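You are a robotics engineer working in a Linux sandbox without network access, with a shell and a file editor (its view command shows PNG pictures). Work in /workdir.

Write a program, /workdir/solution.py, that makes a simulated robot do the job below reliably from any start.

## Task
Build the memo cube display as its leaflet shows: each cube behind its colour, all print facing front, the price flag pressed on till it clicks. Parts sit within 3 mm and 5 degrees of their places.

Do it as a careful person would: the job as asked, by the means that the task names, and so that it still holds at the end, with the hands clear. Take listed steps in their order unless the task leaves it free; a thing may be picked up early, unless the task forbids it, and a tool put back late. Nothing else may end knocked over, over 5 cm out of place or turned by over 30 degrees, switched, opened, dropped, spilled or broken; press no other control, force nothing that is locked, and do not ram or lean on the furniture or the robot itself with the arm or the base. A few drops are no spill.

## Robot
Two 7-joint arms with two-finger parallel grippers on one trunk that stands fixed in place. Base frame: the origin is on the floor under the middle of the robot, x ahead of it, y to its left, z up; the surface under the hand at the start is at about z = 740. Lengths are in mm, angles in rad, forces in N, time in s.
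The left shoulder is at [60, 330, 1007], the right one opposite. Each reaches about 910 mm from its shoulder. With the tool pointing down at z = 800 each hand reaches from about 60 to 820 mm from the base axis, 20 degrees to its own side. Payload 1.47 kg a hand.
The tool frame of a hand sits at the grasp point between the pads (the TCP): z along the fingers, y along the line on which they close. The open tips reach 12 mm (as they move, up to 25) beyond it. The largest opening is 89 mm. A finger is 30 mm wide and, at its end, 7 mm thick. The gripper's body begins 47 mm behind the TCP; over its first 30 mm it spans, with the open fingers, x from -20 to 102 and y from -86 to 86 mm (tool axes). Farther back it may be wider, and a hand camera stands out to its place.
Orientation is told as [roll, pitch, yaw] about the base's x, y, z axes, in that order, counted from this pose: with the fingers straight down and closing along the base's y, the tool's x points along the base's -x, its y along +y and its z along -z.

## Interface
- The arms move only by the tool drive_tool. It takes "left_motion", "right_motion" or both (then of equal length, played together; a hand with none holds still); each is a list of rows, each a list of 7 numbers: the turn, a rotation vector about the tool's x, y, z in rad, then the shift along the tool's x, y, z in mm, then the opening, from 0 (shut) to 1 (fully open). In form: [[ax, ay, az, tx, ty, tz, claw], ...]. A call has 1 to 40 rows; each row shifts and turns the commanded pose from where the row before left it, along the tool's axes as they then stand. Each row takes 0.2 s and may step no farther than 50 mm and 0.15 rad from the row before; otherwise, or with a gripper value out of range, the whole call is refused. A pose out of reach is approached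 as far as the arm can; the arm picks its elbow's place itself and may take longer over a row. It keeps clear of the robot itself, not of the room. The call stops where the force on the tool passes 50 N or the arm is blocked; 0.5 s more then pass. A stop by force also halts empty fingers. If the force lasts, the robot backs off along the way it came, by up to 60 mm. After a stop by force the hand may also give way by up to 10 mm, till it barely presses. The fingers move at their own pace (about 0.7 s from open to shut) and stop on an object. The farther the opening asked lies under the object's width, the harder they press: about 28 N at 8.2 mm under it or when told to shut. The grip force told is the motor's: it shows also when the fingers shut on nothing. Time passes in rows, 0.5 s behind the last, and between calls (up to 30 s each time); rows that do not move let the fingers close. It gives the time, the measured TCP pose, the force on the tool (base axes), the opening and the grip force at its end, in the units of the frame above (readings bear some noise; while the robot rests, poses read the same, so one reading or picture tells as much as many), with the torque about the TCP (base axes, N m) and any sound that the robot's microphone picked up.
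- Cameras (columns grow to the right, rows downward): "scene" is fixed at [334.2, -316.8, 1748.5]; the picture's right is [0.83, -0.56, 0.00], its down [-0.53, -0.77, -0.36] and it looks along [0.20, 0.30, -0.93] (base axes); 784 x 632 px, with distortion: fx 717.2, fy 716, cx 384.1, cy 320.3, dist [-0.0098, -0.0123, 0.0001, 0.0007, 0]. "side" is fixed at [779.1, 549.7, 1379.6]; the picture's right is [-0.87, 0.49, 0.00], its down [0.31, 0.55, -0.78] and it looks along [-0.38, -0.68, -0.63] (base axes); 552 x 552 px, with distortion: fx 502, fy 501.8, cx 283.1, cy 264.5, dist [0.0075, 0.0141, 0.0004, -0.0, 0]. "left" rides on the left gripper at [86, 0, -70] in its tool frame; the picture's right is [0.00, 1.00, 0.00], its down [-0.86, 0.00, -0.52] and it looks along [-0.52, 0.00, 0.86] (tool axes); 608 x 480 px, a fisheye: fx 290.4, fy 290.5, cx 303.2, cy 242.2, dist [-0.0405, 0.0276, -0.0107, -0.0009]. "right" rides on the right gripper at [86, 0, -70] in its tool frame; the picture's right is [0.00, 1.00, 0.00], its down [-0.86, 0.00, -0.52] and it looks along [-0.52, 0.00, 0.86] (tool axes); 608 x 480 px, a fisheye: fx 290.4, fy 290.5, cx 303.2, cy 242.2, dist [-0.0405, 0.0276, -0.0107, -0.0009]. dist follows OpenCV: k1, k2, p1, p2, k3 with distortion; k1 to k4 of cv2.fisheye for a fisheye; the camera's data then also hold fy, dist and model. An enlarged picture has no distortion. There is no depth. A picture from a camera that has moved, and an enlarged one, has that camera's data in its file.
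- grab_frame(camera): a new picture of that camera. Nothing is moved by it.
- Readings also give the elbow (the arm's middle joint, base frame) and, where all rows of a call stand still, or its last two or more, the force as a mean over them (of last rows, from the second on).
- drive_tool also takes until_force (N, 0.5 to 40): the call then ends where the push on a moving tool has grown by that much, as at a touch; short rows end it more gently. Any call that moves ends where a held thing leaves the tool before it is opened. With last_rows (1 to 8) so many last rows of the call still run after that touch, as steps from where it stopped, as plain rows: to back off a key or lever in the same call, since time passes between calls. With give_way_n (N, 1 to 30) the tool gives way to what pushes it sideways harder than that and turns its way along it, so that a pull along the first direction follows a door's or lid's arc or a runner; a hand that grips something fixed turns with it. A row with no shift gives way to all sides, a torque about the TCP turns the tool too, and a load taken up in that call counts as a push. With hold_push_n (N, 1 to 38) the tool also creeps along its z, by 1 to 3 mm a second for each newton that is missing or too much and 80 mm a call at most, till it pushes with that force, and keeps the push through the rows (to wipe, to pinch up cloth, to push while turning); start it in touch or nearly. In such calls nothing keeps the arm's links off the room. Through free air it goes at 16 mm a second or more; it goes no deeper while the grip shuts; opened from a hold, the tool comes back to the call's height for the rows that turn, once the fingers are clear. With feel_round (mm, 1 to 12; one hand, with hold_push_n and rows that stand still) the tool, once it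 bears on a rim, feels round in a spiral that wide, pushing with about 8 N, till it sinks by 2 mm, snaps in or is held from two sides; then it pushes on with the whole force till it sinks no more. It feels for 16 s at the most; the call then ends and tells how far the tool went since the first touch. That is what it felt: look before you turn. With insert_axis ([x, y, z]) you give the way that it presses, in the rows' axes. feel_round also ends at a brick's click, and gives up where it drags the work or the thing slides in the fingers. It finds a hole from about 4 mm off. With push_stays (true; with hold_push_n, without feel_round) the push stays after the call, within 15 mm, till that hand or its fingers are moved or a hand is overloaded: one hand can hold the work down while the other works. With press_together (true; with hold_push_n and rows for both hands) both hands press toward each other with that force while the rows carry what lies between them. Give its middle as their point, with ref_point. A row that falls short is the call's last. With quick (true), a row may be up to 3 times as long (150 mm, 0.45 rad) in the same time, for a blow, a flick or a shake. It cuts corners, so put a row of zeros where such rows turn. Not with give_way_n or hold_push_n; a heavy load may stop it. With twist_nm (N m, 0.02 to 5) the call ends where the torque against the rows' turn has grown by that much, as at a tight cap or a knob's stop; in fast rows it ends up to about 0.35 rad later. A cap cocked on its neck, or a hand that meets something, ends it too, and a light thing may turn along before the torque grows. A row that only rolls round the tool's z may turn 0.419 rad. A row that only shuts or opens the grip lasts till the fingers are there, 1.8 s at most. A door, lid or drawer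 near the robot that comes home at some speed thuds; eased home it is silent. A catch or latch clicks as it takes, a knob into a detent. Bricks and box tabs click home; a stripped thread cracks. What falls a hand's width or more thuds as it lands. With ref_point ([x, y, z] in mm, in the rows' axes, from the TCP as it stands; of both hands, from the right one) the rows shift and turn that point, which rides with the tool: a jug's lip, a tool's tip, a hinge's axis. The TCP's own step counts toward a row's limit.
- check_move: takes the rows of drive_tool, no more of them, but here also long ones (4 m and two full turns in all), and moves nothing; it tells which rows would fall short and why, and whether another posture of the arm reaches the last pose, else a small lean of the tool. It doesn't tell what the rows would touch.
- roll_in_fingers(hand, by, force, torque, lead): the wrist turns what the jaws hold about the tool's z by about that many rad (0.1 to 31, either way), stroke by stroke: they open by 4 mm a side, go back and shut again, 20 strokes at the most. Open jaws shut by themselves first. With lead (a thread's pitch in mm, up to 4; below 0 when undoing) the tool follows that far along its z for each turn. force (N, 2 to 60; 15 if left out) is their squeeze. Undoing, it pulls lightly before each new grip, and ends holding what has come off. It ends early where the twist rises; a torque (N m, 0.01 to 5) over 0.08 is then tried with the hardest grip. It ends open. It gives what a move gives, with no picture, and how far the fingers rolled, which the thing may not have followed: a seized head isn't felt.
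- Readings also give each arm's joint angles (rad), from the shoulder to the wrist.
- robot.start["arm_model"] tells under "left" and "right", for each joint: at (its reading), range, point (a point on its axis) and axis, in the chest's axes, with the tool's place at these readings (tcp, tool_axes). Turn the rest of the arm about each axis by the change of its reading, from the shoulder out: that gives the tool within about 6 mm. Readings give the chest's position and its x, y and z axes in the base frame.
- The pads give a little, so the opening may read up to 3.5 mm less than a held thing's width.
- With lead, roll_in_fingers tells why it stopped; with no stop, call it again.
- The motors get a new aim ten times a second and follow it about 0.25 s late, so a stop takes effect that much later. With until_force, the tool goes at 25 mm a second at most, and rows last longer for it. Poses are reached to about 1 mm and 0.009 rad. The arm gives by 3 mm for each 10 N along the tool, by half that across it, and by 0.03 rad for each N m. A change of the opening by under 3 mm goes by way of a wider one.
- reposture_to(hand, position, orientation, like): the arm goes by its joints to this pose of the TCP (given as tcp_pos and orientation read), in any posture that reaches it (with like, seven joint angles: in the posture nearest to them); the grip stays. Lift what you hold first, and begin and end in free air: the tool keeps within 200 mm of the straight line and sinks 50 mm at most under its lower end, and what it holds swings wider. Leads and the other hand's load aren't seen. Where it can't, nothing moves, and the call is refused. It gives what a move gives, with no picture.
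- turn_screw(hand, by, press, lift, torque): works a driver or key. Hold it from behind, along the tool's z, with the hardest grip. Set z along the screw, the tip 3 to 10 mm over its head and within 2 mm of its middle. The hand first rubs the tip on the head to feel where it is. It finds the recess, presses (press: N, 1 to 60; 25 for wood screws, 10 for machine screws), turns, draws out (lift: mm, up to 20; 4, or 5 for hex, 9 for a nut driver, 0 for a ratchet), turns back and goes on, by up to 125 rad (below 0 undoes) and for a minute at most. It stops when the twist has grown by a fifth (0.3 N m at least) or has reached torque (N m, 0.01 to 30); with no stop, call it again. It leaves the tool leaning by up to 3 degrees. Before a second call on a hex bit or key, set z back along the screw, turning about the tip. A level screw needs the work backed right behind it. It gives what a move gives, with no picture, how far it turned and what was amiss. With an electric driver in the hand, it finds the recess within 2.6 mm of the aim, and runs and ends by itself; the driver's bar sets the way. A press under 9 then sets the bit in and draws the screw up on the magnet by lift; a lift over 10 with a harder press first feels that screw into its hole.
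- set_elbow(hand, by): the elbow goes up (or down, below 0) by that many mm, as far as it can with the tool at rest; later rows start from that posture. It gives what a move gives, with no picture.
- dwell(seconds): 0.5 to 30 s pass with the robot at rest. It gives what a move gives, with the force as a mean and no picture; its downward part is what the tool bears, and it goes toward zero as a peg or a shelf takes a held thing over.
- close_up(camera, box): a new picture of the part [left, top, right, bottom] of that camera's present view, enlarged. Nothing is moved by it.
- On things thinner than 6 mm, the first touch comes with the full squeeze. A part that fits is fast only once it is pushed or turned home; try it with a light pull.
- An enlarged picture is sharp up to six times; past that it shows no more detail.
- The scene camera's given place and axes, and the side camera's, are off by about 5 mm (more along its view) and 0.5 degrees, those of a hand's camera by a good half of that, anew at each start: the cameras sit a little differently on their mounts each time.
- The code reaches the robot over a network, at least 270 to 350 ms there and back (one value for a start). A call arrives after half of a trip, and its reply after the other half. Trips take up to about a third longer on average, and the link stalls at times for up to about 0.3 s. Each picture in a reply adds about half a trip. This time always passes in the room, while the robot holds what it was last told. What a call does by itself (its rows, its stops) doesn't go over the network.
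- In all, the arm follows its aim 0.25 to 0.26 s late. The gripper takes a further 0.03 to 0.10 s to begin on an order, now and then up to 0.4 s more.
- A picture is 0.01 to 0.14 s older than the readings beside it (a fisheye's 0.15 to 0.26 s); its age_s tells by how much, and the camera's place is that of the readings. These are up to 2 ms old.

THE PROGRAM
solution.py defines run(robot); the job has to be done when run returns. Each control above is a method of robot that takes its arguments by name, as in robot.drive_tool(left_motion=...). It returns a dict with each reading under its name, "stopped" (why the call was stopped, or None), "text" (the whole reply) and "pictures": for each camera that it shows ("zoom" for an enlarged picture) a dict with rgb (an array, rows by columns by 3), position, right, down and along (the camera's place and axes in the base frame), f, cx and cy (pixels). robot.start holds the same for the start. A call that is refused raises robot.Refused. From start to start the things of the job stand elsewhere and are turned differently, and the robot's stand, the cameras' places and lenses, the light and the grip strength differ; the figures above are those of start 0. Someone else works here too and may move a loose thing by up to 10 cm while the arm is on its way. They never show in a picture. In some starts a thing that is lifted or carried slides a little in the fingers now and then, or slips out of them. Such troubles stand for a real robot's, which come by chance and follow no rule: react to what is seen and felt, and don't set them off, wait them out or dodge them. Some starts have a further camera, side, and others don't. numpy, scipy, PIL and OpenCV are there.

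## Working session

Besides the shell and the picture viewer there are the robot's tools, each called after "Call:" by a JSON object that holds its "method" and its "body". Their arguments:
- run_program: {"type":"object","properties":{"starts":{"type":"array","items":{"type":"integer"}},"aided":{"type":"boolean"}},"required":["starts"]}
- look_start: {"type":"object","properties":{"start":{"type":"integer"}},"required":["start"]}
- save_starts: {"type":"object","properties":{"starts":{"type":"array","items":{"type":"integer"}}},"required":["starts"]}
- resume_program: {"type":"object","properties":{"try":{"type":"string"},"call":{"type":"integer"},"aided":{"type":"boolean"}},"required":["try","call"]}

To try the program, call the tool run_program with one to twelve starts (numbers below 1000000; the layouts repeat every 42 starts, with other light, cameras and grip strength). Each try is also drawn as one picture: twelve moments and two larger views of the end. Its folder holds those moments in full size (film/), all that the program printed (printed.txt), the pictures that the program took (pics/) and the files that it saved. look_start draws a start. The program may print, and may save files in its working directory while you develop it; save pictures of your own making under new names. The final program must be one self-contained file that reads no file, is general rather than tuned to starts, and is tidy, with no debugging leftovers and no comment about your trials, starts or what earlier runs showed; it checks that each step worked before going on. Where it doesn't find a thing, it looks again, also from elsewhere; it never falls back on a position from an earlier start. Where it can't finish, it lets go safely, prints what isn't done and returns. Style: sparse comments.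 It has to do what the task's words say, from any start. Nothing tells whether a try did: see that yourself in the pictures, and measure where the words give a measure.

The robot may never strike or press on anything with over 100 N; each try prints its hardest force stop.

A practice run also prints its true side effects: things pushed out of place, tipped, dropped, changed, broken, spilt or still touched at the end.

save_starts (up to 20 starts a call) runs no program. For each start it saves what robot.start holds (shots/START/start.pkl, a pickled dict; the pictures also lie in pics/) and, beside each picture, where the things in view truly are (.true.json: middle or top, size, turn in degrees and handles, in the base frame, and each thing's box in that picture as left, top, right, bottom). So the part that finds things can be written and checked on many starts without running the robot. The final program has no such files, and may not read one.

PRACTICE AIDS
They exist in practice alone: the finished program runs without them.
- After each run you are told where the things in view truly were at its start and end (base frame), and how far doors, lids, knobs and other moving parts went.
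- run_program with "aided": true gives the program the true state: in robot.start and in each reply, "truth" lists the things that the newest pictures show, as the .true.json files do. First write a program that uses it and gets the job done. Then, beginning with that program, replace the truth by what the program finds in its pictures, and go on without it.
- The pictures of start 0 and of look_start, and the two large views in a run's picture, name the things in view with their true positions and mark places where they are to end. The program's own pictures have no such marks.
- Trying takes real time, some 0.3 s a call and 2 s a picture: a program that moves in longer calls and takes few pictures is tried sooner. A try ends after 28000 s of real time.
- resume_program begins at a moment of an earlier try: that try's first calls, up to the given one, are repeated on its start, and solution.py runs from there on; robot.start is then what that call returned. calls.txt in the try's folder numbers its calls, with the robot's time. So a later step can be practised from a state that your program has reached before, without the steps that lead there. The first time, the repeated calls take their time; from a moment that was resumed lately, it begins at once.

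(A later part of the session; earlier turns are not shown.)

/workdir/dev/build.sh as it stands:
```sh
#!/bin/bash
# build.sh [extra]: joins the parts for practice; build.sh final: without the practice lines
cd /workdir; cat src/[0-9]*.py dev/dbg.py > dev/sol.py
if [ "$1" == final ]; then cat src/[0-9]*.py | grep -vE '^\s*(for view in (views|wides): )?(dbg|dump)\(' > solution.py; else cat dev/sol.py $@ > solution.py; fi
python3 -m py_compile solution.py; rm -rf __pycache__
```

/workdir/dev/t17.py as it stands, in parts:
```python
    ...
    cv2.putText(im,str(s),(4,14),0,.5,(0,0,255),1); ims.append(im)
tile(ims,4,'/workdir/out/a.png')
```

View /workdir/runs/025_start116/film.png

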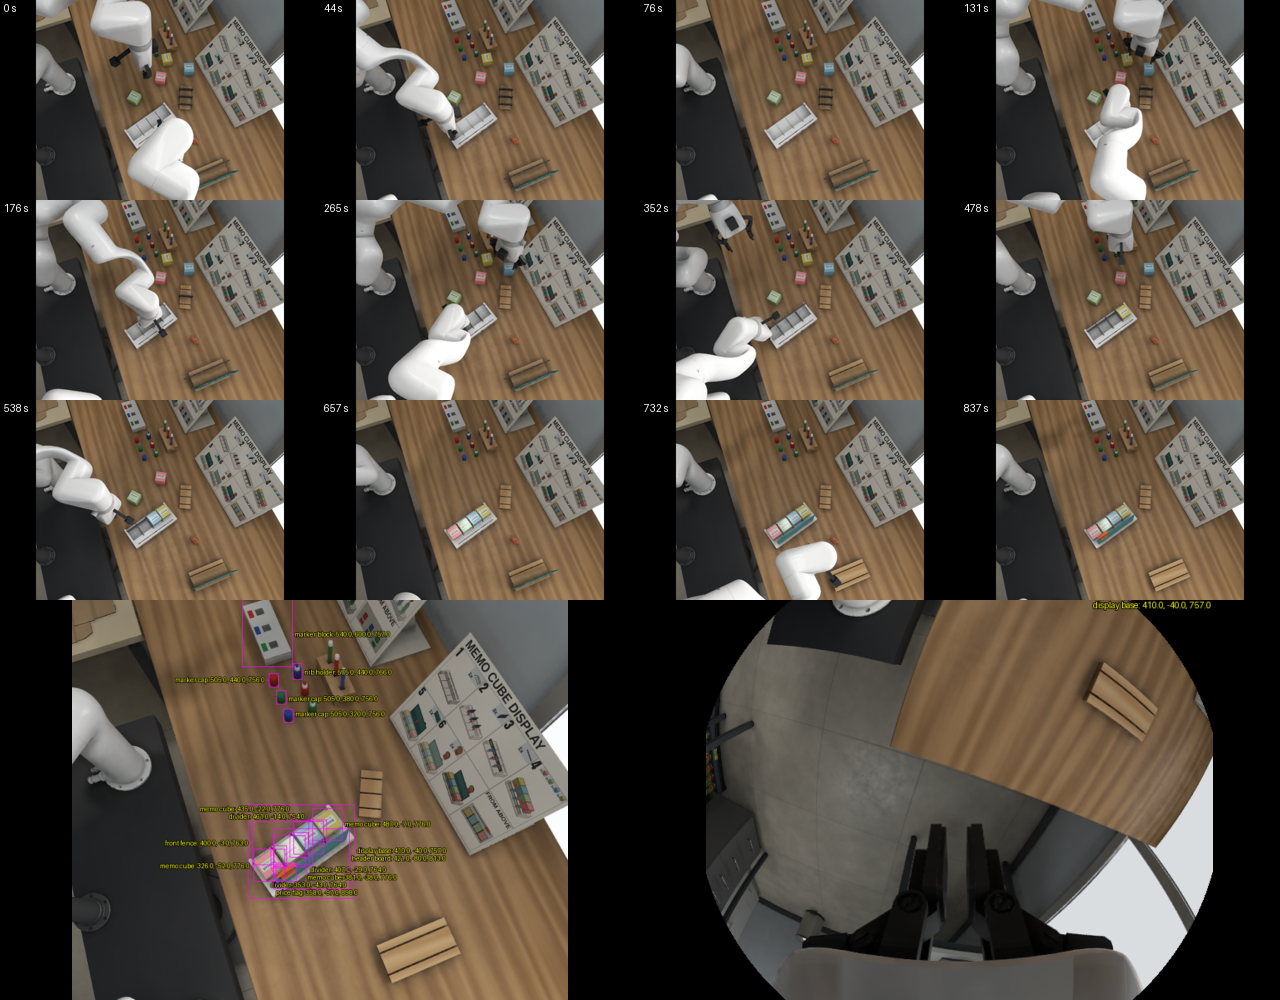

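```bash
cd /workdir && cat > dev/last.py <<'E'
# last.py RUN: the close-up of each try that looks most squarely at the display's front, after the cubes are in
import sys,glob,json,re,numpy as np,cv2
tiles=[]
for d in sorted(glob.glob(f'/workdir/runs/{sys.argv[1]}_*')):
    fs=sorted(glob.glob(d+'/pics/*_zoom.png'),key=lambda f:int(f.split('/')[-1].split('_')[0]))[-int(sys.argv[2]):]
    for f in fs:
        im=cv2.imread(f); s=min(320/im.shape[1],260/im.shape[0]); im=cv2.resize(im,None,fx=s,fy=s,interpolation=cv2.INTER_AREA)
        t=np.zeros((260,320,3),np.uint8); t[:im.shape[0],:im.shape[1]]=im
        cv2.putText(t,d.split('start')[-1],(3,16),0,0.6,(0,255,255),2); tiles.append(t)
n=int(sys.argv[3]) if len(sys.argv)>3 else 6
tiles+=[tiles[0]*0]*(-len(tiles)%n)
cv2.imwrite('/workdir/out/a.png',np.vstack([np.hstack(tiles[i:i+n]) for i in range(0,len(tiles),n)]))
E
python3 dev/last.py 025 2 6
```

```text
(no output)
```

View /workdir/out/a.png

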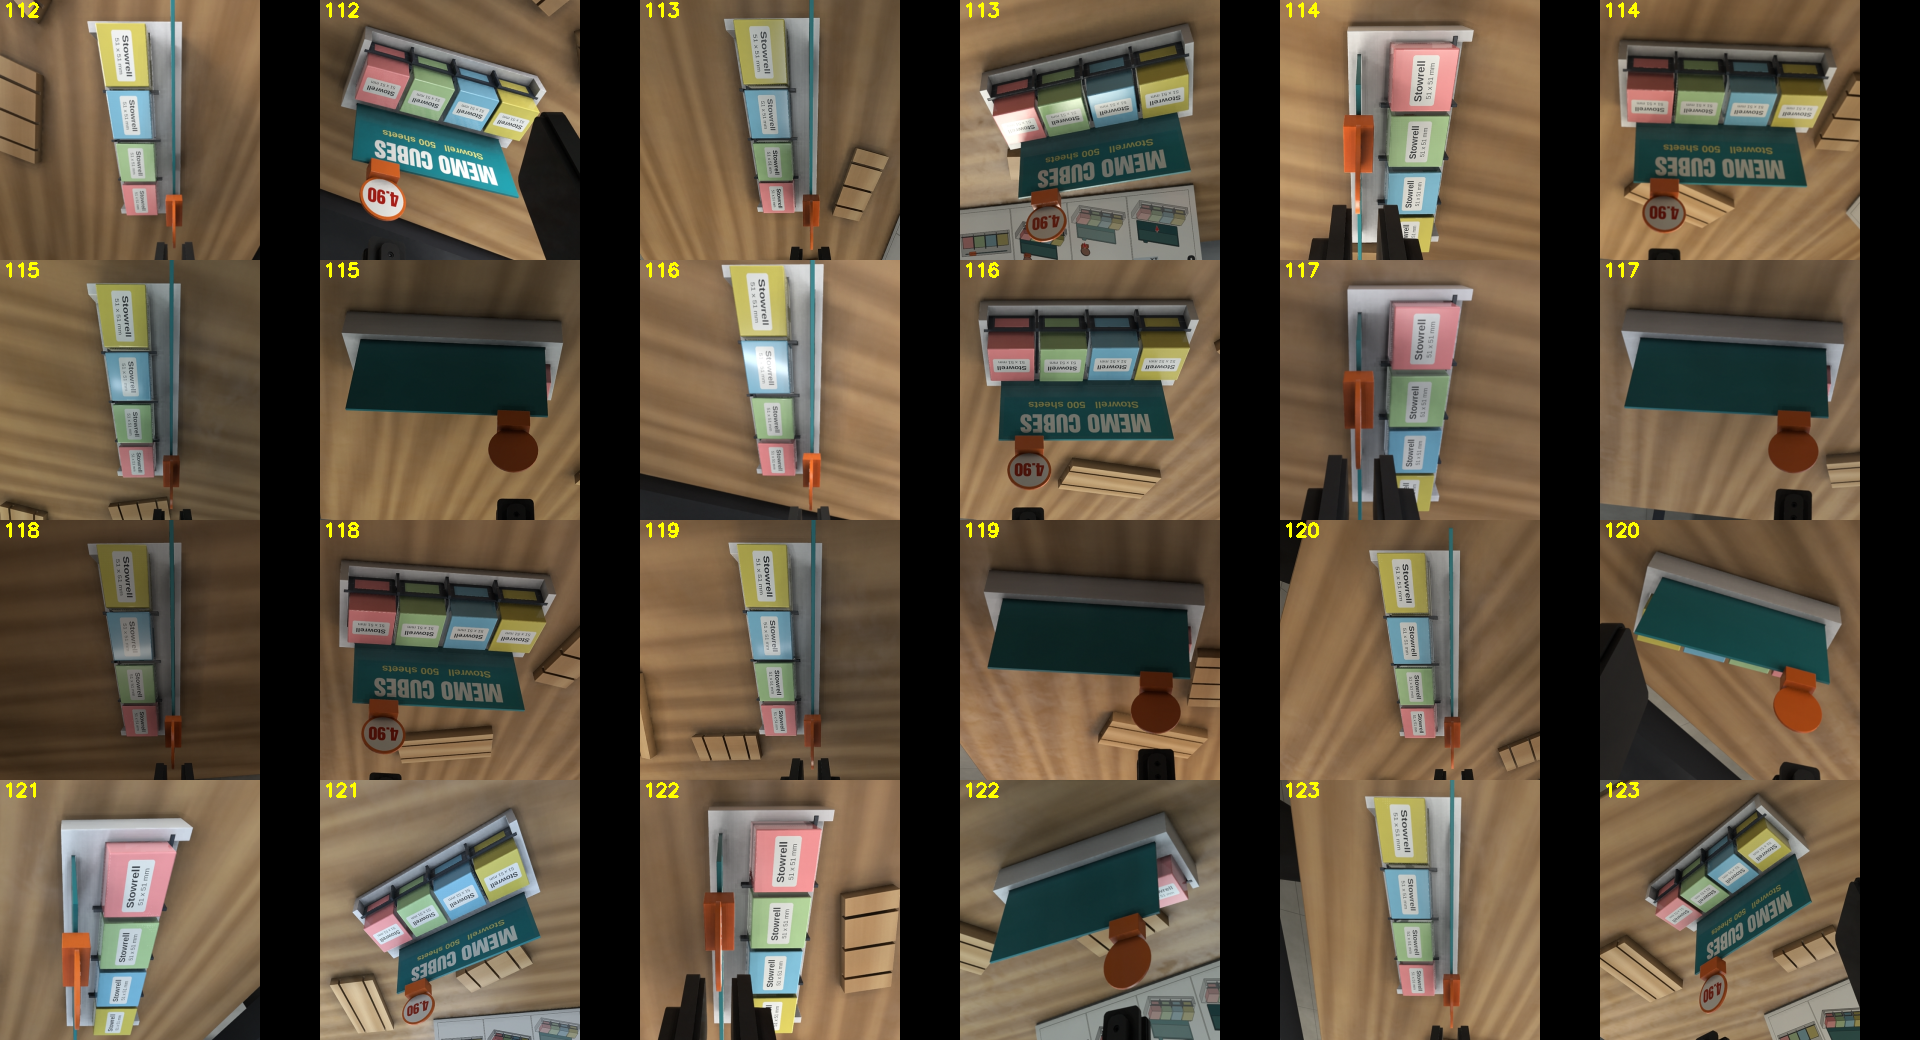

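```bash
cd /workdir && dev/build.sh && du -sh runs && df -h /workdir | tail -1
```

```text
20G	runs
/dev/vda        252G   21G   61G  26% /
```

Call:
{"method": "run_program", "body": {"starts": [115,116,126,127,128,129,130,131,132,133,149,150], "aided": true}}

```text
start 115: the program ran to its end; ended at 809 s after 425 calls; force stops 0; side effects: none; picture: runs/026_start115/film.png
truly, at the start (base frame, mm): display base middle [439.0, -34.0, 757.0], turned 11.0 degrees; divider middle [648.0, 23.0, 762.0], turned -72.0 degrees; divider middle [660.0, -15.0, 762.0], turned -72.0 degrees; divider middle [673.0, -53.0, 762.0], turned -72.0 degrees; front fence middle [783.0, -252.0, 758.0], turned 171.0 degrees; header board middle [776.0, -297.0, 808.0], turned 171.0 degrees; memo cube middle [712.0, 239.0, 765.0], turned -65.0 degrees; memo cube middle [695.0, 110.0, 765.0], turned -71.0 degrees; memo cube middle [472.0, 130.0, 765.0], turned -106.0 degrees; memo cube middle [564.0, 117.0, 765.0], turned 8.0 degrees; price flag middle [615.0, -256.0, 772.0], turned 140.0 degrees; marker cap middle [555.0, 320.0, 756.0], turned -90.0 degrees; marker cap middle [555.0, 380.0, 756.0], turned -90.0 degrees; nib holder middle [625.0, 320.0, 766.0], turned -90.0 degrees; nib holder middle [625.0, 380.0, 766.0], turned -90.0 degrees; marker cap middle [555.0, 440.0, 756.0], turned -90.0 degrees
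truly, at the end (base frame, mm): display base middle [439.0, -34.0, 757.0], turned 11.0 degrees; divider middle [387.0, -55.0, 764.0], turned 11.0 degrees; divider middle [442.0, -45.0, 764.0], turned 11.0 degrees; divider middle [496.0, -35.0, 764.0], turned 11.0 degrees; front fence middle [447.0, -71.0, 763.0], turned 11.0 degrees; header board middle [431.0, 7.0, 813.0], turned 11.0 degrees; memo cube middle [359.0, -59.0, 776.0], turned 11.0 degrees; memo cube middle [413.0, -48.0, 776.0], turned 11.0 degrees; memo cube middle [468.0, -39.0, 776.0], turned 11.0 degrees; memo cube middle [523.0, -28.0, 776.0], turned 10.0 degrees; price flag middle [495.0, 19.0, 898.0], turned 10.0 degrees; marker cap middle [555.0, 440.0, 756.0], turned -90.0 degrees; marker cap middle [555.0, 380.0, 756.0], turned -90.0 degrees; marker block middle [590.0, 600.0, 757.0], turned -90.0 degrees
the green cube has moved
calls 425 cpu 37 {'drive_tool': (263, 586), 'set_elbow': (15, 19), 'grab_frame': (36, 88), 'close_up': (111, 248)}

start 116: the program ran to its end; ended at 749 s after 422 calls; force stops 0; side effects: none; picture: runs/026_start116/film.png
truly, at the start (base frame, mm): display base middle [410.0, -41.0, 757.0], turned -165.0 degrees; divider middle [640.0, 68.0, 762.0], turned -116.0 degrees; divider middle [623.0, 31.0, 762.0], turned -116.0 degrees; divider middle [606.0, -5.0, 762.0], turned -116.0 degrees; front fence middle [576.0, -323.0, 758.0], turned -180.0 degrees; header board middle [576.0, -369.0, 808.0], turned -180.0 degrees; memo cube middle [611.0, 260.0, 765.0], turned -98.0 degrees; memo cube middle [696.0, 167.0, 765.0], turned -19.0 degrees; memo cube middle [381.0, 117.0, 765.0], turned -49.0 degrees; memo cube middle [542.0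, 170.0, 765.0], turned -30.0 degrees; price flag middle [575.0, -181.0, 772.0], turned -69.0 degrees; marker cap middle [505.0, 320.0, 756.0], turned -90.0 degrees; divider holder middle [622.0, 32.0, 748.0], turned -116.0 degrees; nib holder middle [575.0, 320.0, 766.0], turned -90.0 degrees; board holder middle [576.0, -347.0, 749.0], turned -180.0 degrees; ink cartridge middle [665.0, 335.0, 803.0], turned -90.0 degrees
truly, at the end (base frame, mm): display base middle [410.0, -41.0, 757.0], turned -165.0 degrees; divider middle [407.0, -29.0, 764.0], turned -165.0 degrees; divider middle [353.0, -44.0, 764.0], turned -165.0 degrees; divider middle [461.0, -15.0, 764.0], turned -165.0 degrees; front fence middle [400.0, -4.0, 763.0], turned -165.0 degrees; header board middle [422.0, -82.0, 813.0], turned -165.0 degrees; memo cube middle [488.0, -10.0, 776.0], turned -165.0 degrees; memo cube middle [436.0, -24.0, 776.0], turned -165.0 degrees; memo cube middle [382.0, -39.0, 776.0], turned -165.0 degrees; memo cube middle [327.0, -54.0, 776.0], turned -165.0 degrees; price flag middle [359.0, -99.0, 898.0], turned -165.0 degrees; marker cap middle [505.0, 440.0, 756.0], turned -90.0 degrees; marker cap middle [505.0, 380.0, 756.0], turned -90.0 degrees; marker block middle [540.0, 600.0, 757.0], turned -90.0 degrees; nib holder middle [575.0, 440.0, 766.0], turned -90.0 degrees; marker cap middle [505.0, 320.0, 756.0], turned -90.0 degrees
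calls 422 cpu 36 {'drive_tool': (268, 569), 'set_elbow': (16, 22), 'grab_frame': (32, 81), 'close_up': (106, 242)}

start 126: the program ran to its end; ended at 813 s after 441 calls; force stops 0; side effects: none; picture: runs/026_start126/film.png
truly, at the start (base frame, mm): display base middle [488.0, -96.0, 757.0], turned 104.0 degrees; divider middle [621.0, -138.0, 762.0], turned -77.0 degrees; divider middle [630.0, -177.0, 762.0], turned -77.0 degrees; divider middle [639.0, -216.0, 762.0], turned -77.0 degrees; front fence middle [581.0, -393.0, 758.0], turned 159.0 degrees; header board middle [565.0, -435.0, 808.0], turned 159.0 degrees; memo cube middle [710.0, 145.0, 765.0], turned 85.0 degrees; memo cube middle [606.0, 95.0, 765.0], turned -124.0 degrees; memo cube middle [510.0, 209.0, 765.0], turned 12.0 degrees; memo cube middle [474.0, 107.0, 765.0], turned -90.0 degrees; price flag middle [637.0, -303.0, 772.0], turned -69.0 degrees; marker cap middle [505.0, 270.0, 756.0], turned -90.0 degrees; divider holder middle [630.0, -177.0, 748.0], turned -77.0 degrees; nib holder middle [575.0, 270.0, 766.0], turned -90.0 degrees; board holder middle [572.0, -415.0, 749.0], turned 159.0 degrees; marker cap middle [505.0, 330.0, 756.0], turned -90.0 degrees
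truly, at the end (base frame, mm): display base middle [488.0, -96.0, 757.0], turned 104.0 degrees; divider middle [513.0, -148.0, 764.0], turned 104.0 degrees; divider middle [499.0, -93.0, 764.0], turned 104.0 degrees; divider middle [486.0, -40.0, 764.0], turned 104.0 degrees; front fence middle [525.0, -87.0, 763.0], turned 104.0 degrees; header board middle [447.0, -107.0, 813.0], turned 104.0 degrees; memo cube middle [519.0, -175.0, 776.0], turned 104.0 degrees; memo cube middle [506.0, -121.0, 776.0], turned 104.0 degrees; memo cube middle [492.0, -67.0, 776.0], turned 104.0 degrees; memo cube middle [479.0, -14.0, 776.0], turned 104.0 degrees; price flag middle [431.0, -44.0, 898.0], turned 104.0 degrees; marker cap middle [505.0, 390.0, 756.0], turned -90.0 degrees; marker block middle [540.0, 550.0, 757.0], turned -90.0 degrees; marker cap middle [505.0, 330.0, 756.0], turned -90.0 degrees; nib holder middle [575.0, 390.0, 766.0], turned -90.0 degrees; board holder middle [572.0, -416.0, 749.0], turned 159.0 degrees
the blue cube has moved
calls 441 cpu 40 {'drive_tool': (276, 576), 'set_elbow': (18, 27), 'grab_frame': (36, 89), 'close_up': (111, 239)}

start 127: the program ran to its end; ended at 735 s after 395 calls; force stops 0; side effects: none; picture: runs/026_start127/film.png
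truly, at the start (base frame, mm): display base middle [464.0, -62.0, 757.0], turned 25.0 degrees; divider middle [647.0, -79.0, 762.0], turned -61.0 degrees; divider middle [667.0, -114.0, 762.0], turned -61.0 degrees; divider middle [686.0, -149.0, 762.0], turned -61.0 degrees; front fence middle [507.0, -333.0, 758.0], turned -144.0 degrees; header board middle [534.0, -370.0, 808.0], turned -144.0 degrees; memo cube middle [682.0, 242.0, 765.0], turned -75.0 degrees; memo cube middle [672.0, 81.0, 765.0], turned -85.0 degrees; memo cube middle [598.0, 129.0, 765.0], turned -89.0 degrees; memo cube middle [457.0, 154.0, 765.0], turned -85.0 degrees; price flag middle [492.0, -203.0, 772.0], turned -108.0 degrees; marker cap middle [505.0, 320.0, 756.0], turned -90.0 degrees; board holder middle [521.0, -352.0, 749.0], turned -144.0 degrees; nib holder middle [575.0, 320.0, 766.0], turned -90.0 degrees; ink cartridge middle [665.0, 335.0, 803.0], turned -90.0 degrees; marker cap middle [505.0, 380.0, 756.0], turned -90.0 degrees
truly, at the end (base frame, mm): display base middle [464.0, -62.0, 757.0], turned 25.0 degrees; divider middle [469.0, -72.0, 764.0], turned 25.0 degrees; divider middle [418.0, -96.0, 764.0], turned 25.0 degrees; divider middle [519.0, -49.0, 764.0], turned 26.0 degrees; front fence middle [480.0, -97.0, 763.0], turned 25.0 degrees; header board middle [446.0, -24.0, 813.0], turned 25.0 degrees; memo cube middle [394.0, -107.0, 776.0], turned 25.0 degrees; memo cube middle [443.0, -84.0, 776.0], turned 25.0 degrees; memo cube middle [493.0, -60.0, 776.0], turned 25.0 degrees; memo cube middle [544.0, -35.0, 776.0], turned 26.0 degrees; price flag middle [505.0, 4.0, 898.0], turned 25.0 degrees; marker cap middle [505.0, 440.0, 756.0], turned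 -90.0 degrees; marker cap middle [505.0, 380.0, 756.0], turned -90.0 degrees; marker block middle [540.0, 600.0, 757.0], turned -90.0 degrees; nib holder middle [575.0, 440.0, 766.0], turned -90.0 degrees; marker cap middle [505.0, 320.0, 756.0], turned -90.0 degrees
calls 395 cpu 36 {'drive_tool': (240, 569), 'set_elbow': (17, 24), 'grab_frame': (32, 78), 'close_up': (106, 238)}

start 128: the program ran to its end; ended at 823 s after 457 calls; force stops 0; side effects: none; picture: runs/026_start128/film.png
truly, at the start (base frame, mm): display base middle [401.0, -105.0, 757.0], turned -107.0 degrees; divider middle [648.0, -119.0, 762.0], turned -80.0 degrees; divider middle [655.0, -159.0, 762.0], turned -80.0 degrees; divider middle [661.0, -198.0, 762.0], turned -80.0 degrees; front fence middle [663.0, -324.0, 758.0], turned -167.0 degrees; header board middle [674.0, -368.0, 808.0], turned -167.0 degrees; memo cube middle [669.0, 262.0, 765.0], turned -167.0 degrees; memo cube middle [661.0, 84.0, 765.0], turned -128.0 degrees; memo cube middle [427.0, 181.0, 765.0], turned -75.0 degrees; memo cube middle [480.0, 83.0, 765.0], turned -106.0 degrees; price flag middle [564.0, -77.0, 772.0], turned -43.0 degrees; marker cap middle [505.0, 320.0, 756.0], turned -90.0 degrees; nib holder middle [575.0, 320.0, 766.0], turned -90.0 degrees; ink cartridge middle [665.0, 335.0, 803.0], turned -90.0 degrees; marker cap middle [505.0, 380.0, 756.0], turned -90.0 degrees; nib holder middle [575.0, 380.0, 766.0], turned -90.0 degrees
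truly, at the end (base frame, mm): display base middle [401.0, -106.0, 757.0], turned -107.0 degrees; divider middle [406.0, -49.0, 764.0], turned -107.0 degrees; divider middle [374.0, -155.0, 764.0], turned -107.0 degrees; divider middle [390.0, -102.0, 764.0], turned -107.0 degrees; front fence middle [365.0, -94.0, 763.0], turned -107.0 degrees; header board middle [442.0, -118.0, 813.0], turned -107.0 degrees; memo cube middle [416.0, -22.0, 776.0], turned -107.0 degrees; memo cube middle [400.0, -76.0, 776.0], turned -107.0 degrees; memo cube middle [384.0, -129.0, 776.0], turned -107.0 degrees; memo cube middle [368.0, -182.0, 776.0], turned -107.0 degrees; price flag middle [424.0, -181.0, 898.0], turned -108.0 degrees; marker cap middle [505.0, 440.0, 756.0], turned -90.0 degrees; marker cap middle [505.0, 380.0, 756.0], turned -90.0 degrees; marker block middle [540.0, 600.0, 757.0], turned -90.0 degrees; nib holder middle [575.0, 440.0, 766.0], turned -90.0 degrees; marker cap middle [505.0, 320.0, 756.0], turned -90.0 degrees
the blue cube did not go in
calls 457 cpu 36 {'drive_tool': (303, 637), 'grab_frame': (32, 79), 'close_up': (108, 240), 'set_elbow': (12, 21), 'reposture_to': (2, 10)}

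start 129: the program ran to its end; ended at 752 s after 401 calls; force stops 0; side effects: none; picture: runs/026_start129/film.png
truly, at the start (base frame, mm): display base middle [476.0, -144.0, 757.0], turned -6.0 degrees; divider middle [554.0, 54.0, 762.0], turned -89.0 degrees; divider middle [555.0, 14.0, 762.0], turned -89.0 degrees; divider middle [555.0, -26.0, 762.0], turned -89.0 degrees; front fence middle [518.0, -378.0, 758.0], turned -146.0 degrees; header board middle [543.0, -416.0, 808.0], turned -146.0 degrees; memo cube middle [610.0, 176.0, 765.0], turned -99.0 degrees; memo cube middle [640.0, 26.0, 765.0], turned -80.0 degrees; memo cube middle [460.0, 162.0, 765.0], turned -87.0 degrees; memo cube middle [379.0, 47.0, 765.0], turned -118.0 degrees; price flag middle [467.0, -257.0, 772.0], turned -113.0 degrees; marker cap middle [505.0, 270.0, 756.0], turned -90.0 degrees; nib holder middle [575.0, 270.0, 766.0], turned -90.0 degrees; divider holder middle [554.0, 14.0, 748.0], turned -89.0 degrees; marker cap middle [505.0, 330.0, 756.0], turned -90.0 degrees; board holder middle [531.0, -398.0, 749.0], turned -146.0 degrees
truly, at the end (base frame, mm): display base middle [476.0, -144.0, 757.0], turned -6.0 degrees; divider middle [475.0, -155.0, 764.0], turned -6.0 degrees; divider middle [419.0, -149.0, 764.0], turned -6.0 degrees; divider middle [530.0, -161.0, 764.0], turned -6.0 degrees; front fence middle [472.0, -181.0, 763.0], turned -6.0 degrees; header board middle [480.0, -101.0, 813.0], turned -6.0 degrees; memo cube middle [391.0, -145.0, 776.0], turned -6.0 degrees; memo cube middle [448.0, -150.0, 776.0], turned -6.0 degrees; memo cube middle [503.0, -158.0, 776.0], turned -6.0 degrees; memo cube middle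 [558.0, -162.0, 776.0], turned -6.0 degrees; price flag middle [545.0, -108.0, 898.0], turned -6.0 degrees; marker block middle [540.0, 550.0, 757.0], turned -90.0 degrees; marker cap middle [505.0, 390.0, 756.0], turned -90.0 degrees; board holder middle [530.0, -397.0, 749.0], turned -146.0 degrees; marker cap middle [505.0, 330.0, 756.0], turned -90.0 degrees; nib holder middle [575.0, 390.0, 766.0], turned -90.0 degrees
calls 401 cpu 42 {'drive_tool': (246, 560), 'set_elbow': (17, 23), 'grab_frame': (32, 78), 'close_up': (106, 242)}

start 130: the program ran to its end; ended at 1092 s after 459 calls; force stops 0; side effects: none; picture: runs/026_start130/film.png
truly, at the start (base frame, mm): display base middle [523.0, 33.0, 757.0], turned 166.0 degrees; divider middle [705.0, 8.0, 762.0], turned -83.0 degrees; divider middle [710.0, -32.0, 762.0], turned -83.0 degrees; divider middle [715.0, -71.0, 762.0], turned -83.0 degrees; front fence middle [667.0, -272.0, 758.0], turned 168.0 degrees; header board middle [658.0, -317.0, 808.0], turned 168.0 degrees; memo cube middle [654.0, 293.0, 765.0], turned 58.0 degrees; memo cube middle [741.0, 140.0, 765.0], turned -60.0 degrees; memo cube middle [492.0, 294.0, 765.0], turned -52.0 degrees; memo cube middle [623.0, 200.0, 765.0], turned -29.0 degrees; price flag middle [636.0, -111.0, 772.0], turned -66.0 degrees; marker cap middle [555.0, 370.0, 756.0], turned -90.0 degrees; nib holder middle [625.0, 370.0, 766.0], turned -90.0 degrees; marker cap middle [555.0, 430.0, 756.0], turned -90.0 degrees; nib holder middle [625.0, 430.0, 766.0], turned -90.0 degrees; ink cartridge middle [715.0, 385.0, 803.0], turned -90.0 degrees
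truly, at the end (base frame, mm): display base middle [523.0, 32.0, 757.0], turned 166.0 degrees; divider middle [580.0, 30.0, 764.0], turned 165.0 degrees; divider middle [526.0, 43.0, 764.0], turned -14.0 degrees; divider middle [472.0, 57.0, 764.0], turned 166.0 degrees; front fence middle [532.0, 69.0, 781.0], turned 165.0 degrees; header board middle [658.0, -317.0, 808.0], turned 168.0 degrees; memo cube middle [654.0, 293.0, 765.0], turned 58.0 degrees; memo cube middle [741.0, 140.0, 765.0], turned -60.0 degrees; memo cube middle [492.0, 294.0, 765.0], turned -52.0 degrees; memo cube middle [623.0, 200.0, 765.0], turned -29.0 degrees; price flag middle [636.0, -111.0, 772.0], turned -66.0 degrees; marker cap middle [555.0, 490.0, 756.0], turned -90.0 degrees; marker cap middle [555.0, 430.0, 756.0], turned -90.0 degrees; marker cap middle [555.0, 370.0, 756.0], turned -90.0 degrees; marker block middle [590.0, 650.0, 757.0], turned -90.0 degrees
the fence does not sit right
the fence was not found
Not finished: the fence is not in place. Not fitted: yellow cube, blue cube, green cube, pink cube, header, flag, fence.
calls 459 cpu 101 {'set_elbow': (19, 28), 'drive_tool': (238, 757), 'grab_frame': (62, 130), 'close_up': (140, 284)}

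start 131: the program ran to its end; ended at 852 s after 458 calls; force stops 0; side effects: none; picture: runs/026_start131/film.png
truly, at the start (base frame, mm): display base middle [405.0, -174.0, 757.0], turned -73.0 degrees; divider middle [666.0, -58.0, 762.0], turned -89.0 degrees; divider middle [667.0, -98.0, 762.0], turned -89.0 degrees; divider middle [667.0, -138.0, 762.0], turned -89.0 degrees; front fence middle [656.0, -365.0, 758.0], turned -174.0 degrees; header board middle [661.0, -410.0, 808.0], turned -174.0 degrees; memo cube middle [690.0, 133.0, 765.0], turned -113.0 degrees; memo cube middle [609.0, 28.0, 765.0], turned -101.0 degrees; memo cube middle [545.0, 166.0, 765.0], turned 35.0 degrees; memo cube middle [529.0, 3.0, 765.0], turned 23.0 degrees; price flag middle [572.0, -148.0, 772.0], turned 78.0 degrees; marker cap middle [505.0, 270.0, 756.0], turned -90.0 degrees; nib holder middle [575.0, 270.0, 766.0], turned -90.0 degrees; marker cap middle [505.0, 330.0, 756.0], turned -90.0 degrees; nib holder middle [575.0, 330.0, 766.0], turned -90.0 degrees; ink cartridge middle [665.0, 285.0, 803.0], turned -90.0 degrees
truly, at the end (base frame, mm): display base middle [404.0, -175.0, 757.0], turned -74.0 degrees; divider middle [377.0, -124.0, 764.0], turned -74.0 degrees; divider middle [393.0, -178.0, 764.0], turned -74.0 degrees; divider middle [408.0, -231.0, 764.0], turned -74.0 degrees; front fence middle [367.0, -185.0, 763.0], turned -74.0 degrees; header board middle [445.0, -162.0, 813.0], turned -74.0 degrees; memo cube middle [372.0, -98.0, 776.0], turned -74.0 degrees; memo cube middle [387.0, -150.0, 776.0], turned -74.0 degrees; memo cube middle [401.0, -204.0, 776.0], turned -74.0 degrees; memo cube middle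 [418.0, -258.0, 776.0], turned -74.0 degrees; price flag middle [464.0, -224.0, 898.0], turned -74.0 degrees; marker cap middle [505.0, 390.0, 756.0], turned -90.0 degrees; marker block middle [540.0, 550.0, 757.0], turned -90.0 degrees; marker cap middle [505.0, 330.0, 756.0], turned -90.0 degrees; nib holder middle [575.0, 390.0, 766.0], turned -90.0 degrees
the fence rests on a wall
calls 458 cpu 37 {'drive_tool': (283, 600), 'set_elbow': (23, 35), 'grab_frame': (34, 78), 'close_up': (117, 263), 'reposture_to': (1, 4)}

start 132: the program ran to its end; ended at 757 s after 422 calls; force stops 0; side effects: none; picture: runs/026_start132/film.png
truly, at the start (base frame, mm): display base middle [466.0, -43.0, 757.0], turned -65.0 degrees; divider middle [616.0, -25.0, 762.0], turned -60.0 degrees; divider middle [636.0, -60.0, 762.0], turned -60.0 degrees; divider middle [656.0, -95.0, 762.0], turned -60.0 degrees; front fence middle [571.0, -320.0, 758.0], turned -157.0 degrees; header board middle [589.0, -362.0, 808.0], turned -157.0 degrees; memo cube middle [696.0, 212.0, 765.0], turned -109.0 degrees; memo cube middle [683.0, 113.0, 765.0], turned -124.0 degrees; memo cube middle [388.0, 233.0, 765.0], turned -74.0 degrees; memo cube middle [497.0, 170.0, 765.0], turned -134.0 degrees; price flag middle [641.0, -188.0, 772.0], turned -109.0 degrees; marker cap middle [505.0, 320.0, 756.0], turned -90.0 degrees; board holder middle [581.0, -342.0, 749.0], turned -157.0 degrees; nib holder middle [575.0, 320.0, 766.0], turned -90.0 degrees; marker cap middle [505.0, 380.0, 756.0], turned -90.0 degrees; nib holder middle [575.0, 380.0, 766.0], turned -90.0 degrees
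truly, at the end (base frame, mm): display base middle [467.0, -43.0, 757.0], turned -65.0 degrees; divider middle [456.0, -48.0, 764.0], turned -65.0 degrees; divider middle [432.0, 2.0, 764.0], turned -65.0 degrees; divider middle [480.0, -98.0, 764.0], turned -65.0 degrees; front fence middle [432.0, -59.0, 763.0], turned -65.0 degrees; header board middle [505.0, -25.0, 813.0], turned -65.0 degrees; memo cube middle [422.0, 28.0, 776.0], turned -65.0 degrees; memo cube middle [447.0, -22.0, 776.0], turned -65.0 degrees; memo cube middle [470.0, -72.0, 776.0], turned -65.0 degrees; memo cube middle [494.0, -123.0, 776.0], turned -65.0 degrees; price flag middle [533.0, -83.0, 898.0], turned -65.0 degrees; marker cap middle [505.0, 440.0, 756.0], turned -90.0 degrees; marker cap middle [505.0, 380.0, 756.0], turned -90.0 degrees; marker block middle [540.0, 600.0, 757.0], turned -90.0 degrees; nib holder middle [575.0, 440.0, 766.0], turned -90.0 degrees; marker cap middle [505.0, 320.0, 756.0], turned -90.0 degrees
the fence rests on a wall
calls 422 cpu 38 {'drive_tool': (258, 551), 'set_elbow': (19, 29), 'grab_frame': (32, 86), 'close_up': (112, 239), 'reposture_to': (1, 3)}

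start 133: the program ran to its end; ended at 732 s after 403 calls; force stops 0; side effects: none; picture: runs/026_start133/film.png
truly, at the start (base frame, mm): display base middle [460.0, 19.0, 757.0], turned -169.0 degrees; divider middle [636.0, 104.0, 762.0], turned -84.0 degrees; divider middle [640.0, 64.0, 762.0], turned -84.0 degrees; divider middle [645.0, 24.0, 762.0], turned -84.0 degrees; front fence middle [532.0, -214.0, 758.0], turned 150.0 degrees; header board middle [509.0, -253.0, 808.0], turned 150.0 degrees; memo cube middle [612.0, 309.0, 765.0], turned -102.0 degrees; memo cube middle [619.0, 204.0, 765.0], turned -98.0 degrees; memo cube middle [538.0, 311.0, 765.0], turned -83.0 degrees; memo cube middle [446.0, 144.0, 765.0], turned -88.0 degrees; price flag middle [651.0, -101.0, 772.0], turned 144.0 degrees; board holder middle [520.0, -234.0, 749.0], turned 150.0 degrees; marker cap middle [505.0, 370.0, 756.0], turned -90.0 degrees; nib holder middle [575.0, 370.0, 766.0], turned -90.0 degrees; marker cap middle [505.0, 430.0, 756.0], turned -90.0 degrees; nib holder middle [575.0, 430.0, 766.0], turned -90.0 degrees
truly, at the end (base frame, mm): display base middle [460.0, 19.0, 757.0], turned -169.0 degrees; divider middle [403.0, 20.0, 764.0], turned -169.0 degrees; divider middle [513.0, 40.0, 764.0], turned -169.0 degrees; divider middle [458.0, 30.0, 764.0], turned -169.0 degrees; front fence middle [453.0, 56.0, 763.0], turned -169.0 degrees; header board middle [468.0, -22.0, 813.0], turned -170.0 degrees; memo cube middle [540.0, 43.0, 776.0], turned -170.0 degrees; memo cube middle [487.0, 34.0, 776.0], turned -169.0 degrees; memo cube middle [430.0, 24.0, 776.0], turned -169.0 degrees; memo cube middle [376.0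, 13.0, 776.0], turned -169.0 degrees; price flag middle [404.0, -34.0, 898.0], turned -170.0 degrees; marker cap middle [505.0, 490.0, 756.0], turned -90.0 degrees; marker cap middle [505.0, 430.0, 756.0], turned -90.0 degrees; marker cap middle [505.0, 370.0, 756.0], turned -90.0 degrees; nib holder middle [575.0, 490.0, 766.0], turned -90.0 degrees; marker block middle [540.0, 650.0, 757.0], turned -90.0 degrees
calls 403 cpu 38 {'drive_tool': (246, 524), 'set_elbow': (18, 26), 'grab_frame': (32, 73), 'close_up': (106, 239), 'reposture_to': (1, 4)}

start 149: the program ran to its end; ended at 739 s after 389 calls; force stops 0; side effects: none; picture: runs/026_start149/film.png
truly, at the start (base frame, mm): display base middle [500.0, -40.0, 757.0], turned -85.0 degrees; divider middle [660.0, 4.0, 762.0], turned -77.0 degrees; divider middle [669.0, -35.0, 762.0], turned -77.0 degrees; divider middle [678.0, -74.0, 762.0], turned -77.0 degrees; front fence middle [710.0, -280.0, 758.0], turned 166.0 degrees; header board middle [699.0, -324.0, 808.0], turned 166.0 degrees; memo cube middle [702.0, 251.0, 765.0], turned -63.0 degrees; memo cube middle [643.0, 145.0, 765.0], turned 80.0 degrees; memo cube middle [492.0, 227.0, 765.0], turned 82.0 degrees; memo cube middle [446.0, 151.0, 765.0], turned -10.0 degrees; price flag middle [662.0, -195.0, 772.0], turned 56.0 degrees; marker cap middle [505.0, 320.0, 756.0], turned -90.0 degrees; nib holder middle [575.0, 320.0, 766.0], turned -90.0 degrees; marker cap middle [505.0, 380.0, 756.0], turned -90.0 degrees; ink cartridge middle [665.0, 335.0, 803.0], turned -90.0 degrees; nib holder middle [575.0, 380.0, 766.0], turned -90.0 degrees
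truly, at the end (base frame, mm): display base middle [501.0, -40.0, 757.0], turned -85.0 degrees; divider middle [485.0, 14.0, 764.0], turned -85.0 degrees; divider middle [489.0, -41.0, 764.0], turned -85.0 degrees; divider middle [494.0, -96.0, 764.0], turned -85.0 degrees; front fence middle [463.0, -43.0, 763.0], turned -85.0 degrees; header board middle [542.0, -36.0, 813.0], turned -85.0 degrees; memo cube middle [484.0, 42.0, 776.0], turned -85.0 degrees; memo cube middle [489.0, -13.0, 776.0], turned -85.0 degrees; memo cube middle [494.0, -68.0, 776.0], turned -85.0 degrees; memo cube middle [499.0, -124.0, 776.0], turned -85.0 degrees; price flag middle [548.0, -101.0, 898.0], turned -85.0 degrees; marker cap middle [505.0, 440.0, 756.0], turned -90.0 degrees; marker cap middle [505.0, 380.0, 756.0], turned -90.0 degrees; marker block middle [540.0, 600.0, 757.0], turned -90.0 degrees; nib holder middle [575.0, 440.0, 766.0], turned -90.0 degrees; marker cap middle [505.0, 320.0, 756.0], turned -90.0 degrees
calls 389 cpu 34 {'drive_tool': (240, 524), 'set_elbow': (11, 13), 'grab_frame': (32, 85), 'close_up': (106, 239)}

start 150: the program ran to its end; ended at 1184 s after 613 calls; force stops 0; side effects: none; picture: runs/026_start150/film.png
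truly, at the start (base frame, mm): display base middle [452.0, -37.0, 757.0], turned -32.0 degrees; divider middle [713.0, -15.0, 762.0], turned -87.0 degrees; divider middle [715.0, -55.0, 762.0], turned -87.0 degrees; divider middle [717.0, -94.0, 762.0], turned -87.0 degrees; front fence middle [676.0, -301.0, 758.0], turned 147.0 degrees; header board middle [651.0, -339.0, 808.0], turned 147.0 degrees; memo cube middle [721.0, 153.0, 765.0], turned -124.0 degrees; memo cube middle [674.0, 67.0, 765.0], turned 89.0 degrees; memo cube middle [641.0, 257.0, 765.0], turned -3.0 degrees; memo cube middle [431.0, 141.0, 765.0], turned -75.0 degrees; price flag middle [459.0, -202.0, 772.0], turned -121.0 degrees; marker cap middle [505.0, 320.0, 756.0], turned -90.0 degrees; nib holder middle [575.0, 320.0, 766.0], turned -90.0 degrees; marker cap middle [505.0, 380.0, 756.0], turned -90.0 degrees; ink cartridge middle [665.0, 335.0, 803.0], turned -90.0 degrees; nib holder middle [575.0, 380.0, 766.0], turned -90.0 degrees
truly, at the end (base frame, mm): display base middle [452.0, -37.0, 757.0], turned -32.0 degrees; divider middle [494.0, -76.0, 764.0], turned -32.0 degrees; divider middle [399.0, -17.0, 764.0], turned -32.0 degrees; divider middle [446.0, -46.0, 764.0], turned -32.0 degrees; front fence middle [432.0, -69.0, 763.0], turned -32.0 degrees; header board middle [475.0, 0.0, 813.0], turned -32.0 degrees; memo cube middle [376.0, -1.0, 776.0], turned -32.0 degrees; memo cube middle [423.0, -30.0, 776.0], turned -32.0 degrees; memo cube middle [470.0, -60.0, 776.0], turned -32.0 degrees; memo cube middle [519.0, -88.0, 776.0], turned -32.0 degrees; price flag middle [530.0, -35.0, 898.0], turned -32.0 degrees; marker cap middle [505.0, 440.0, 756.0],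 turned -90.0 degrees; marker cap middle [505.0, 380.0, 756.0], turned -90.0 degrees; marker block middle [540.0, 600.0, 757.0], turned -90.0 degrees; nib holder middle [575.0, 440.0, 766.0], turned -90.0 degrees; marker cap middle [505.0, 320.0, 756.0], turned -90.0 degrees
the divider slipped out of the fingers
the yellow cube slipped out of the fingers
the yellow cube slipped out of the fingers
calls 613 cpu 68 {'drive_tool': (389, 861), 'set_elbow': (24, 32), 'grab_frame': (57, 123), 'close_up': (143, 261)}
```

```bash
cd /workdir && dev/lg 026_start130 | grep -vE "peck|through" | head -90; echo; grep -h "facing divider" runs/02[046]_*/log.txt | sed -E 's/.*\[ *([0-9.]+) +([0-9.]+) *\]/\1 \2/' | awk '{a=$1>$2?$1:$2; b=$1>$2?$2:$1; printf "%.2f/%.2f\n",a,b}' | sort -t/ -k1,1n | head -30 | tr '\n' ' '
```

```text
[5] spot base 0.98 err [-6.1, -1.9, 3.1] -1 tilt 0
[16] cal right [523.7  31.1 740.3] [  0.12  -0.01 165.55] 0.84 [ 1.2 -1.6  4.8]
[28] cal left [523.3  33.  739.8] [  0.02  -0.06 165.61] 0.87 [-1.2 -1.7 -0.6]
[41] ==== divider 70
[48] facing divider [0.05 0.37]
[48] inspect divider 0.9 err [0.5, 0.5, 0.8] -0 tilt 0
[49] options [((14.2), 'l', [11.0, -0.0, 44.0], (3.0)), ((21.7), 'l', [19.0, -0.0, 43.0], (3.0)), ((23.2), 'r', [19.0, -0.0, 43.0], (3.0))]
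[53] check 1.0 [0.38 0.28 0.01] [-0.22 -0.16  0.52]
[59] check 1.0 [-0.25  0.11  0.09] [ 0.24 -0.11 -0.18]
[60] grip 3.0 24.9 [ 0.1 -0.6 -0.4] [ 0.12 -0.16 -0.78] [0.19 0.1  0.04]
[61] carry 880
[63] post 2.6 [ 367.   27. 1008.] -0.0 35
[66] base left 0.94 0.94 [ 0.07 -0.49  0.25] [-0.06 -0.08 -0.  ]
[67] base right 0.9 0.91 [ 0.52  0.2  -0.11] [ 0.02  0.01 -0.05]
[68] in hand 0.78 [0.25 0.13 0.17] [ 0.15 -0.07 -0.03] err [0.2, 0.3, 0.8] 0 tilt 0
[83] base left 0.94 0.94 [-0.03  0.16  0.09] [-0.03 -0.03 -0.01]
[84] base right 0.93 0.93 [ 0.51  0.11 -0.16] [ 0.05  0.03 -0.06]
[84] placed 0.82 [-0.09  0.07  0.12] [ 0.17 -0.11 -0.32] err [-0.3, -0.1, 0.9] 0 tilt 0
[84] ==== divider 163
[91] facing divider [0.42 0.04]
[91] inspect divider 0.58 err [10.6, 1.9, 1.0] 180 tilt 0
[92] options [((14.2), 'r', [-11.0, 0.0, 44.0], (3.0)), ((15.2), 'l', [-11.0, 0.0, 44.0], (3.0)), ((45.5), 'r', [-7.0, 0.0, 43.0], (3.0))]
[94] check 0.81 [ 1.64  0.29 -0.05] [-0.14  0.03  0.17]
[99] check 0.87 [-0.35 -0.16 -0.  ] [-0.26  0.22 -0.16]
[100] grip 2.8 24.8 [ 0.2 -0.5 -0.7] [ 2.38 -0.04  1.2 ] [-0.1  -0.01 -0.22]
[101] carry 880
[103] post 1.2 [216. 126. 984.] -0.26 37
[106] base right 0.91 0.93 [ 0.13  0.43 -0.12] [0.04 0.02 0.  ]
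[107] base left 0.95 0.87 [ 0.58  0.13 -0.83] [ 0.05 -0.07  0.02]
[108] in hand 0.86 [-12.23   0.62  -0.14] [ 0.07  0.51 -0.23] err [-1.0, -0.2, -0.1] -180 tilt 0
[123] base right 0.9 0.94 [ 0.39  0.05 -0.18] [-0.    0.02 -0.01]
[124] base left 0.99 0.93 [ 0.31 -0.05 -0.66] [ 0.03 -0.08  0.06]
[124] placed 0.76 [-0.67  0.8   0.22] [ 0.49 -0.05  0.23] err [-0.4, 0.1, 0.8] 180 tilt 0
[124] ==== divider 237
[132] facing divider [0.03 0.31]
[132] inspect divider 0.87 err [-0.1, -0.1, 0.6] -0 tilt 0
[133] options [((3.8), 'r', [0.0, 0.0, 39.0], (3.0)), ((4.5), 'r', [4.0, -0.0, 41.0], (3.0)), ((7.3), 'r', [7.0, -0.0, 43.0], (3.0))]
[135] check 0.94 [-0.36 -0.92 -0.  ] [-0.1  -0.06  0.17]
[140] check 0.96 [-0.39 -0.01  0.01] [ 0.23 -0.1  -0.1 ]
[141] grip 2.8 25.0 [ 0.8  0.2 -0.3] [ 0.94 -0.67  1.01] [ 0.02 -0.16 -0.28]
[142] carry 880
[143] post 2.0 [249. 118. 973.] -0.26 23
[146] base right 0.82 0.82 [-0.76 -0.54 -0.05] [-0.   -0.02 -0.03]
[147] base left 0.99 0.9 [ 0.66  0.27 -0.31] [ 0.02 -0.01  0.11]
[148] in hand 0.78 [ 0.95 -0.57  0.53] [ 0.28 -0.62  0.05] err [1.0, 0.1, 0.5] 0 tilt 0
[160] base right 0.82 0.83 [-0.12  0.75 -0.53] [ 0.01 -0.07 -0.  ]
[161] base left 0.96 0.92 [ 0.64 -0.41 -0.1 ] [0.01 0.01 0.1 ]
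[161] placed 0.87 [-0.64  0.22  0.34] [0.36 0.1  0.01] err [0.2, -0.5, 0.5] -0 tilt 0
[161] ==== fence 306
[168] facing fence [0.44 0.2 ]
[168] inspect fence 0.91 err [0.1, -0.6, -0.4] -0 tilt 0
[168] patches (0, 1, 2, 3) [[0.16, 1.0, 0.59, 0.84], [0.77, 0.07, 0.35, 0.72], [0.27, 0.57, 0.16, 0.67], [0.79, 0.94, 0.79, 0.16]]
[169] options [((7.0), 'r', [109.0, 0.0, 36.0], (3.0)), ((8.2), 'r', [111.0, 0.0, 37.0], (3.0)), ((8.3), 'r', [114.0, 0.0, 36.0], (3.0))]
[171] check 0.9 [-0.1  -0.07  0.02] [-0.01  0.01  0.03]
[178] check 1.0 [0.92 0.21 0.01] [-0.    0.02  0.08]
[179] grip 3.2 25.0 [-0.5 -0.4 -0.5] [ 1.6  -0.36 -0.62] [0.07 0.09 0.03]
[180] carry 885
[181] post 1.2 [ 616.  359. 1041.] -1.83 21
[184] base right 0.92 0.94 [0.32 0.15 0.49] [-0.02  0.07 -0.  ]
[185] base left 0.93 0.88 [ 0.44 -1.65 -0.2 ] [-0.01 -0.02  0.1 ]
[186] in hand 0.94 [-0.31  0.74  0.33] [ 0.21 -0.33 -0.17] err [-0.3, -1.2, 0.1] 0 tilt 0
[186] facing fence [0.45 0.2 ]
[186] patches (0, 1, 2, 3) [[0.15, 0.98, 0.57, 0.84], [0.81, 0.02, 0.39, 0.76], [0.32, 0.53, 0.12, 0.7], [0.76, 0.92, 0.77, 0.15]]
[195] base right 0.95 0.95 [ 0.19 -0.2   0.  ] [-0.07 -0.   -0.01]
[196] base left 0.95 0.95 [ 0.4  -1.67 -0.29] [ 0.01 -0.01  0.07]
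[197] in hand 0.89 [0.66 0.04 0.5 ] [0.25 0.05 0.15] err [-0.6, -0.7, 0.2] -0 tilt 0
[197] ends [[-112.2, 0.5, 17.1], [113.8, 0.6, 19.2]]
[201] press 15.2 [ 0.6 -0.1  2.6]
[203] base right 0.92 0.96 [-0.15 -0.03 -0.04] [-0.03  0.05  0.  ]
[204] base left 0.86 0.86 [ 0.5  -1.54 -0.28] [0.02 0.03 0.19]
[204] placed 0.57 [ 0.18 -0.04 -5.01] [ 0.49 -0.1  -0.3 ] err [0.2, -0.2, -23.0] 0 tilt 0
[204] TROUBLE the fence does not sit right
[208] ==== fence 393
[214] hunt fence 0.44 err [19.4, -53.1, 48.7] -177 tilt 0 110.0
[222] flips [(0.09), (0.09), (0.1), (0.08)]
[222] facing fence [0.2  0.39]
[222] hunted 0.1 err [21.7, -52.8, 44.7] -178 tilt 0 112.0
[222] hunt fence 0.43 err [-15.6, -39.6, -9.0] -179 tilt 0 75.0
[228] flips [(0.25), (0.3), (0.32), (0.23)]
[228] facing fence [0.26 0.2 ]
[228] hunted 0.32 err [-11.8, -40.3, -6.5] 0 tilt 0 95.0
[287] hunt fence 0.32 err [114.4, -387.2, -29.2] 2 tilt 0 156.0
[293] hunt fence 0.37 err [141.6, -385.5, 52.5] 83 tilt 0 79.0
[299] flips [(0.05), (0.06), (0.06), (0.05)]
[299] facing fence [0.38 0.2 ]
[299] hunted 0.06 err [141.2, -387.4, 54.4] -100 tilt 0 82.0
[299] hunt fence 0.34 err [138.4, -388.7, -22.4] 3 tilt 0 153.0
[305] hunt fence 0.4 err [114.0, -387.1, -29.4] -177 tilt 0 157.0
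[311] flips [(0.26), (0.25), (0.25), (0.25)]
[311] facing fence [0.2 0.2]

0.24/0.03 0.25/0.04 0.26/0.02 0.28/0.02 0.28/0.03 0.28/0.03 0.28/0.03 0.28/0.04 0.29/0.05 0.30/0.02 0.30/0.03 0.30/0.04 0.31/0.03 0.31/0.03 0.31/0.03 0.31/0.03 0.31/0.03 0.31/0.03 0.31/0.05 0.32/0.03 0.32/0.03 0.32/0.03 0.32/0.03 0.33/0.03 0.33/0.03 0.33/0.03 0.34/0.03 0.34/0.03 0.34/0.03 0.34/0.03 
```

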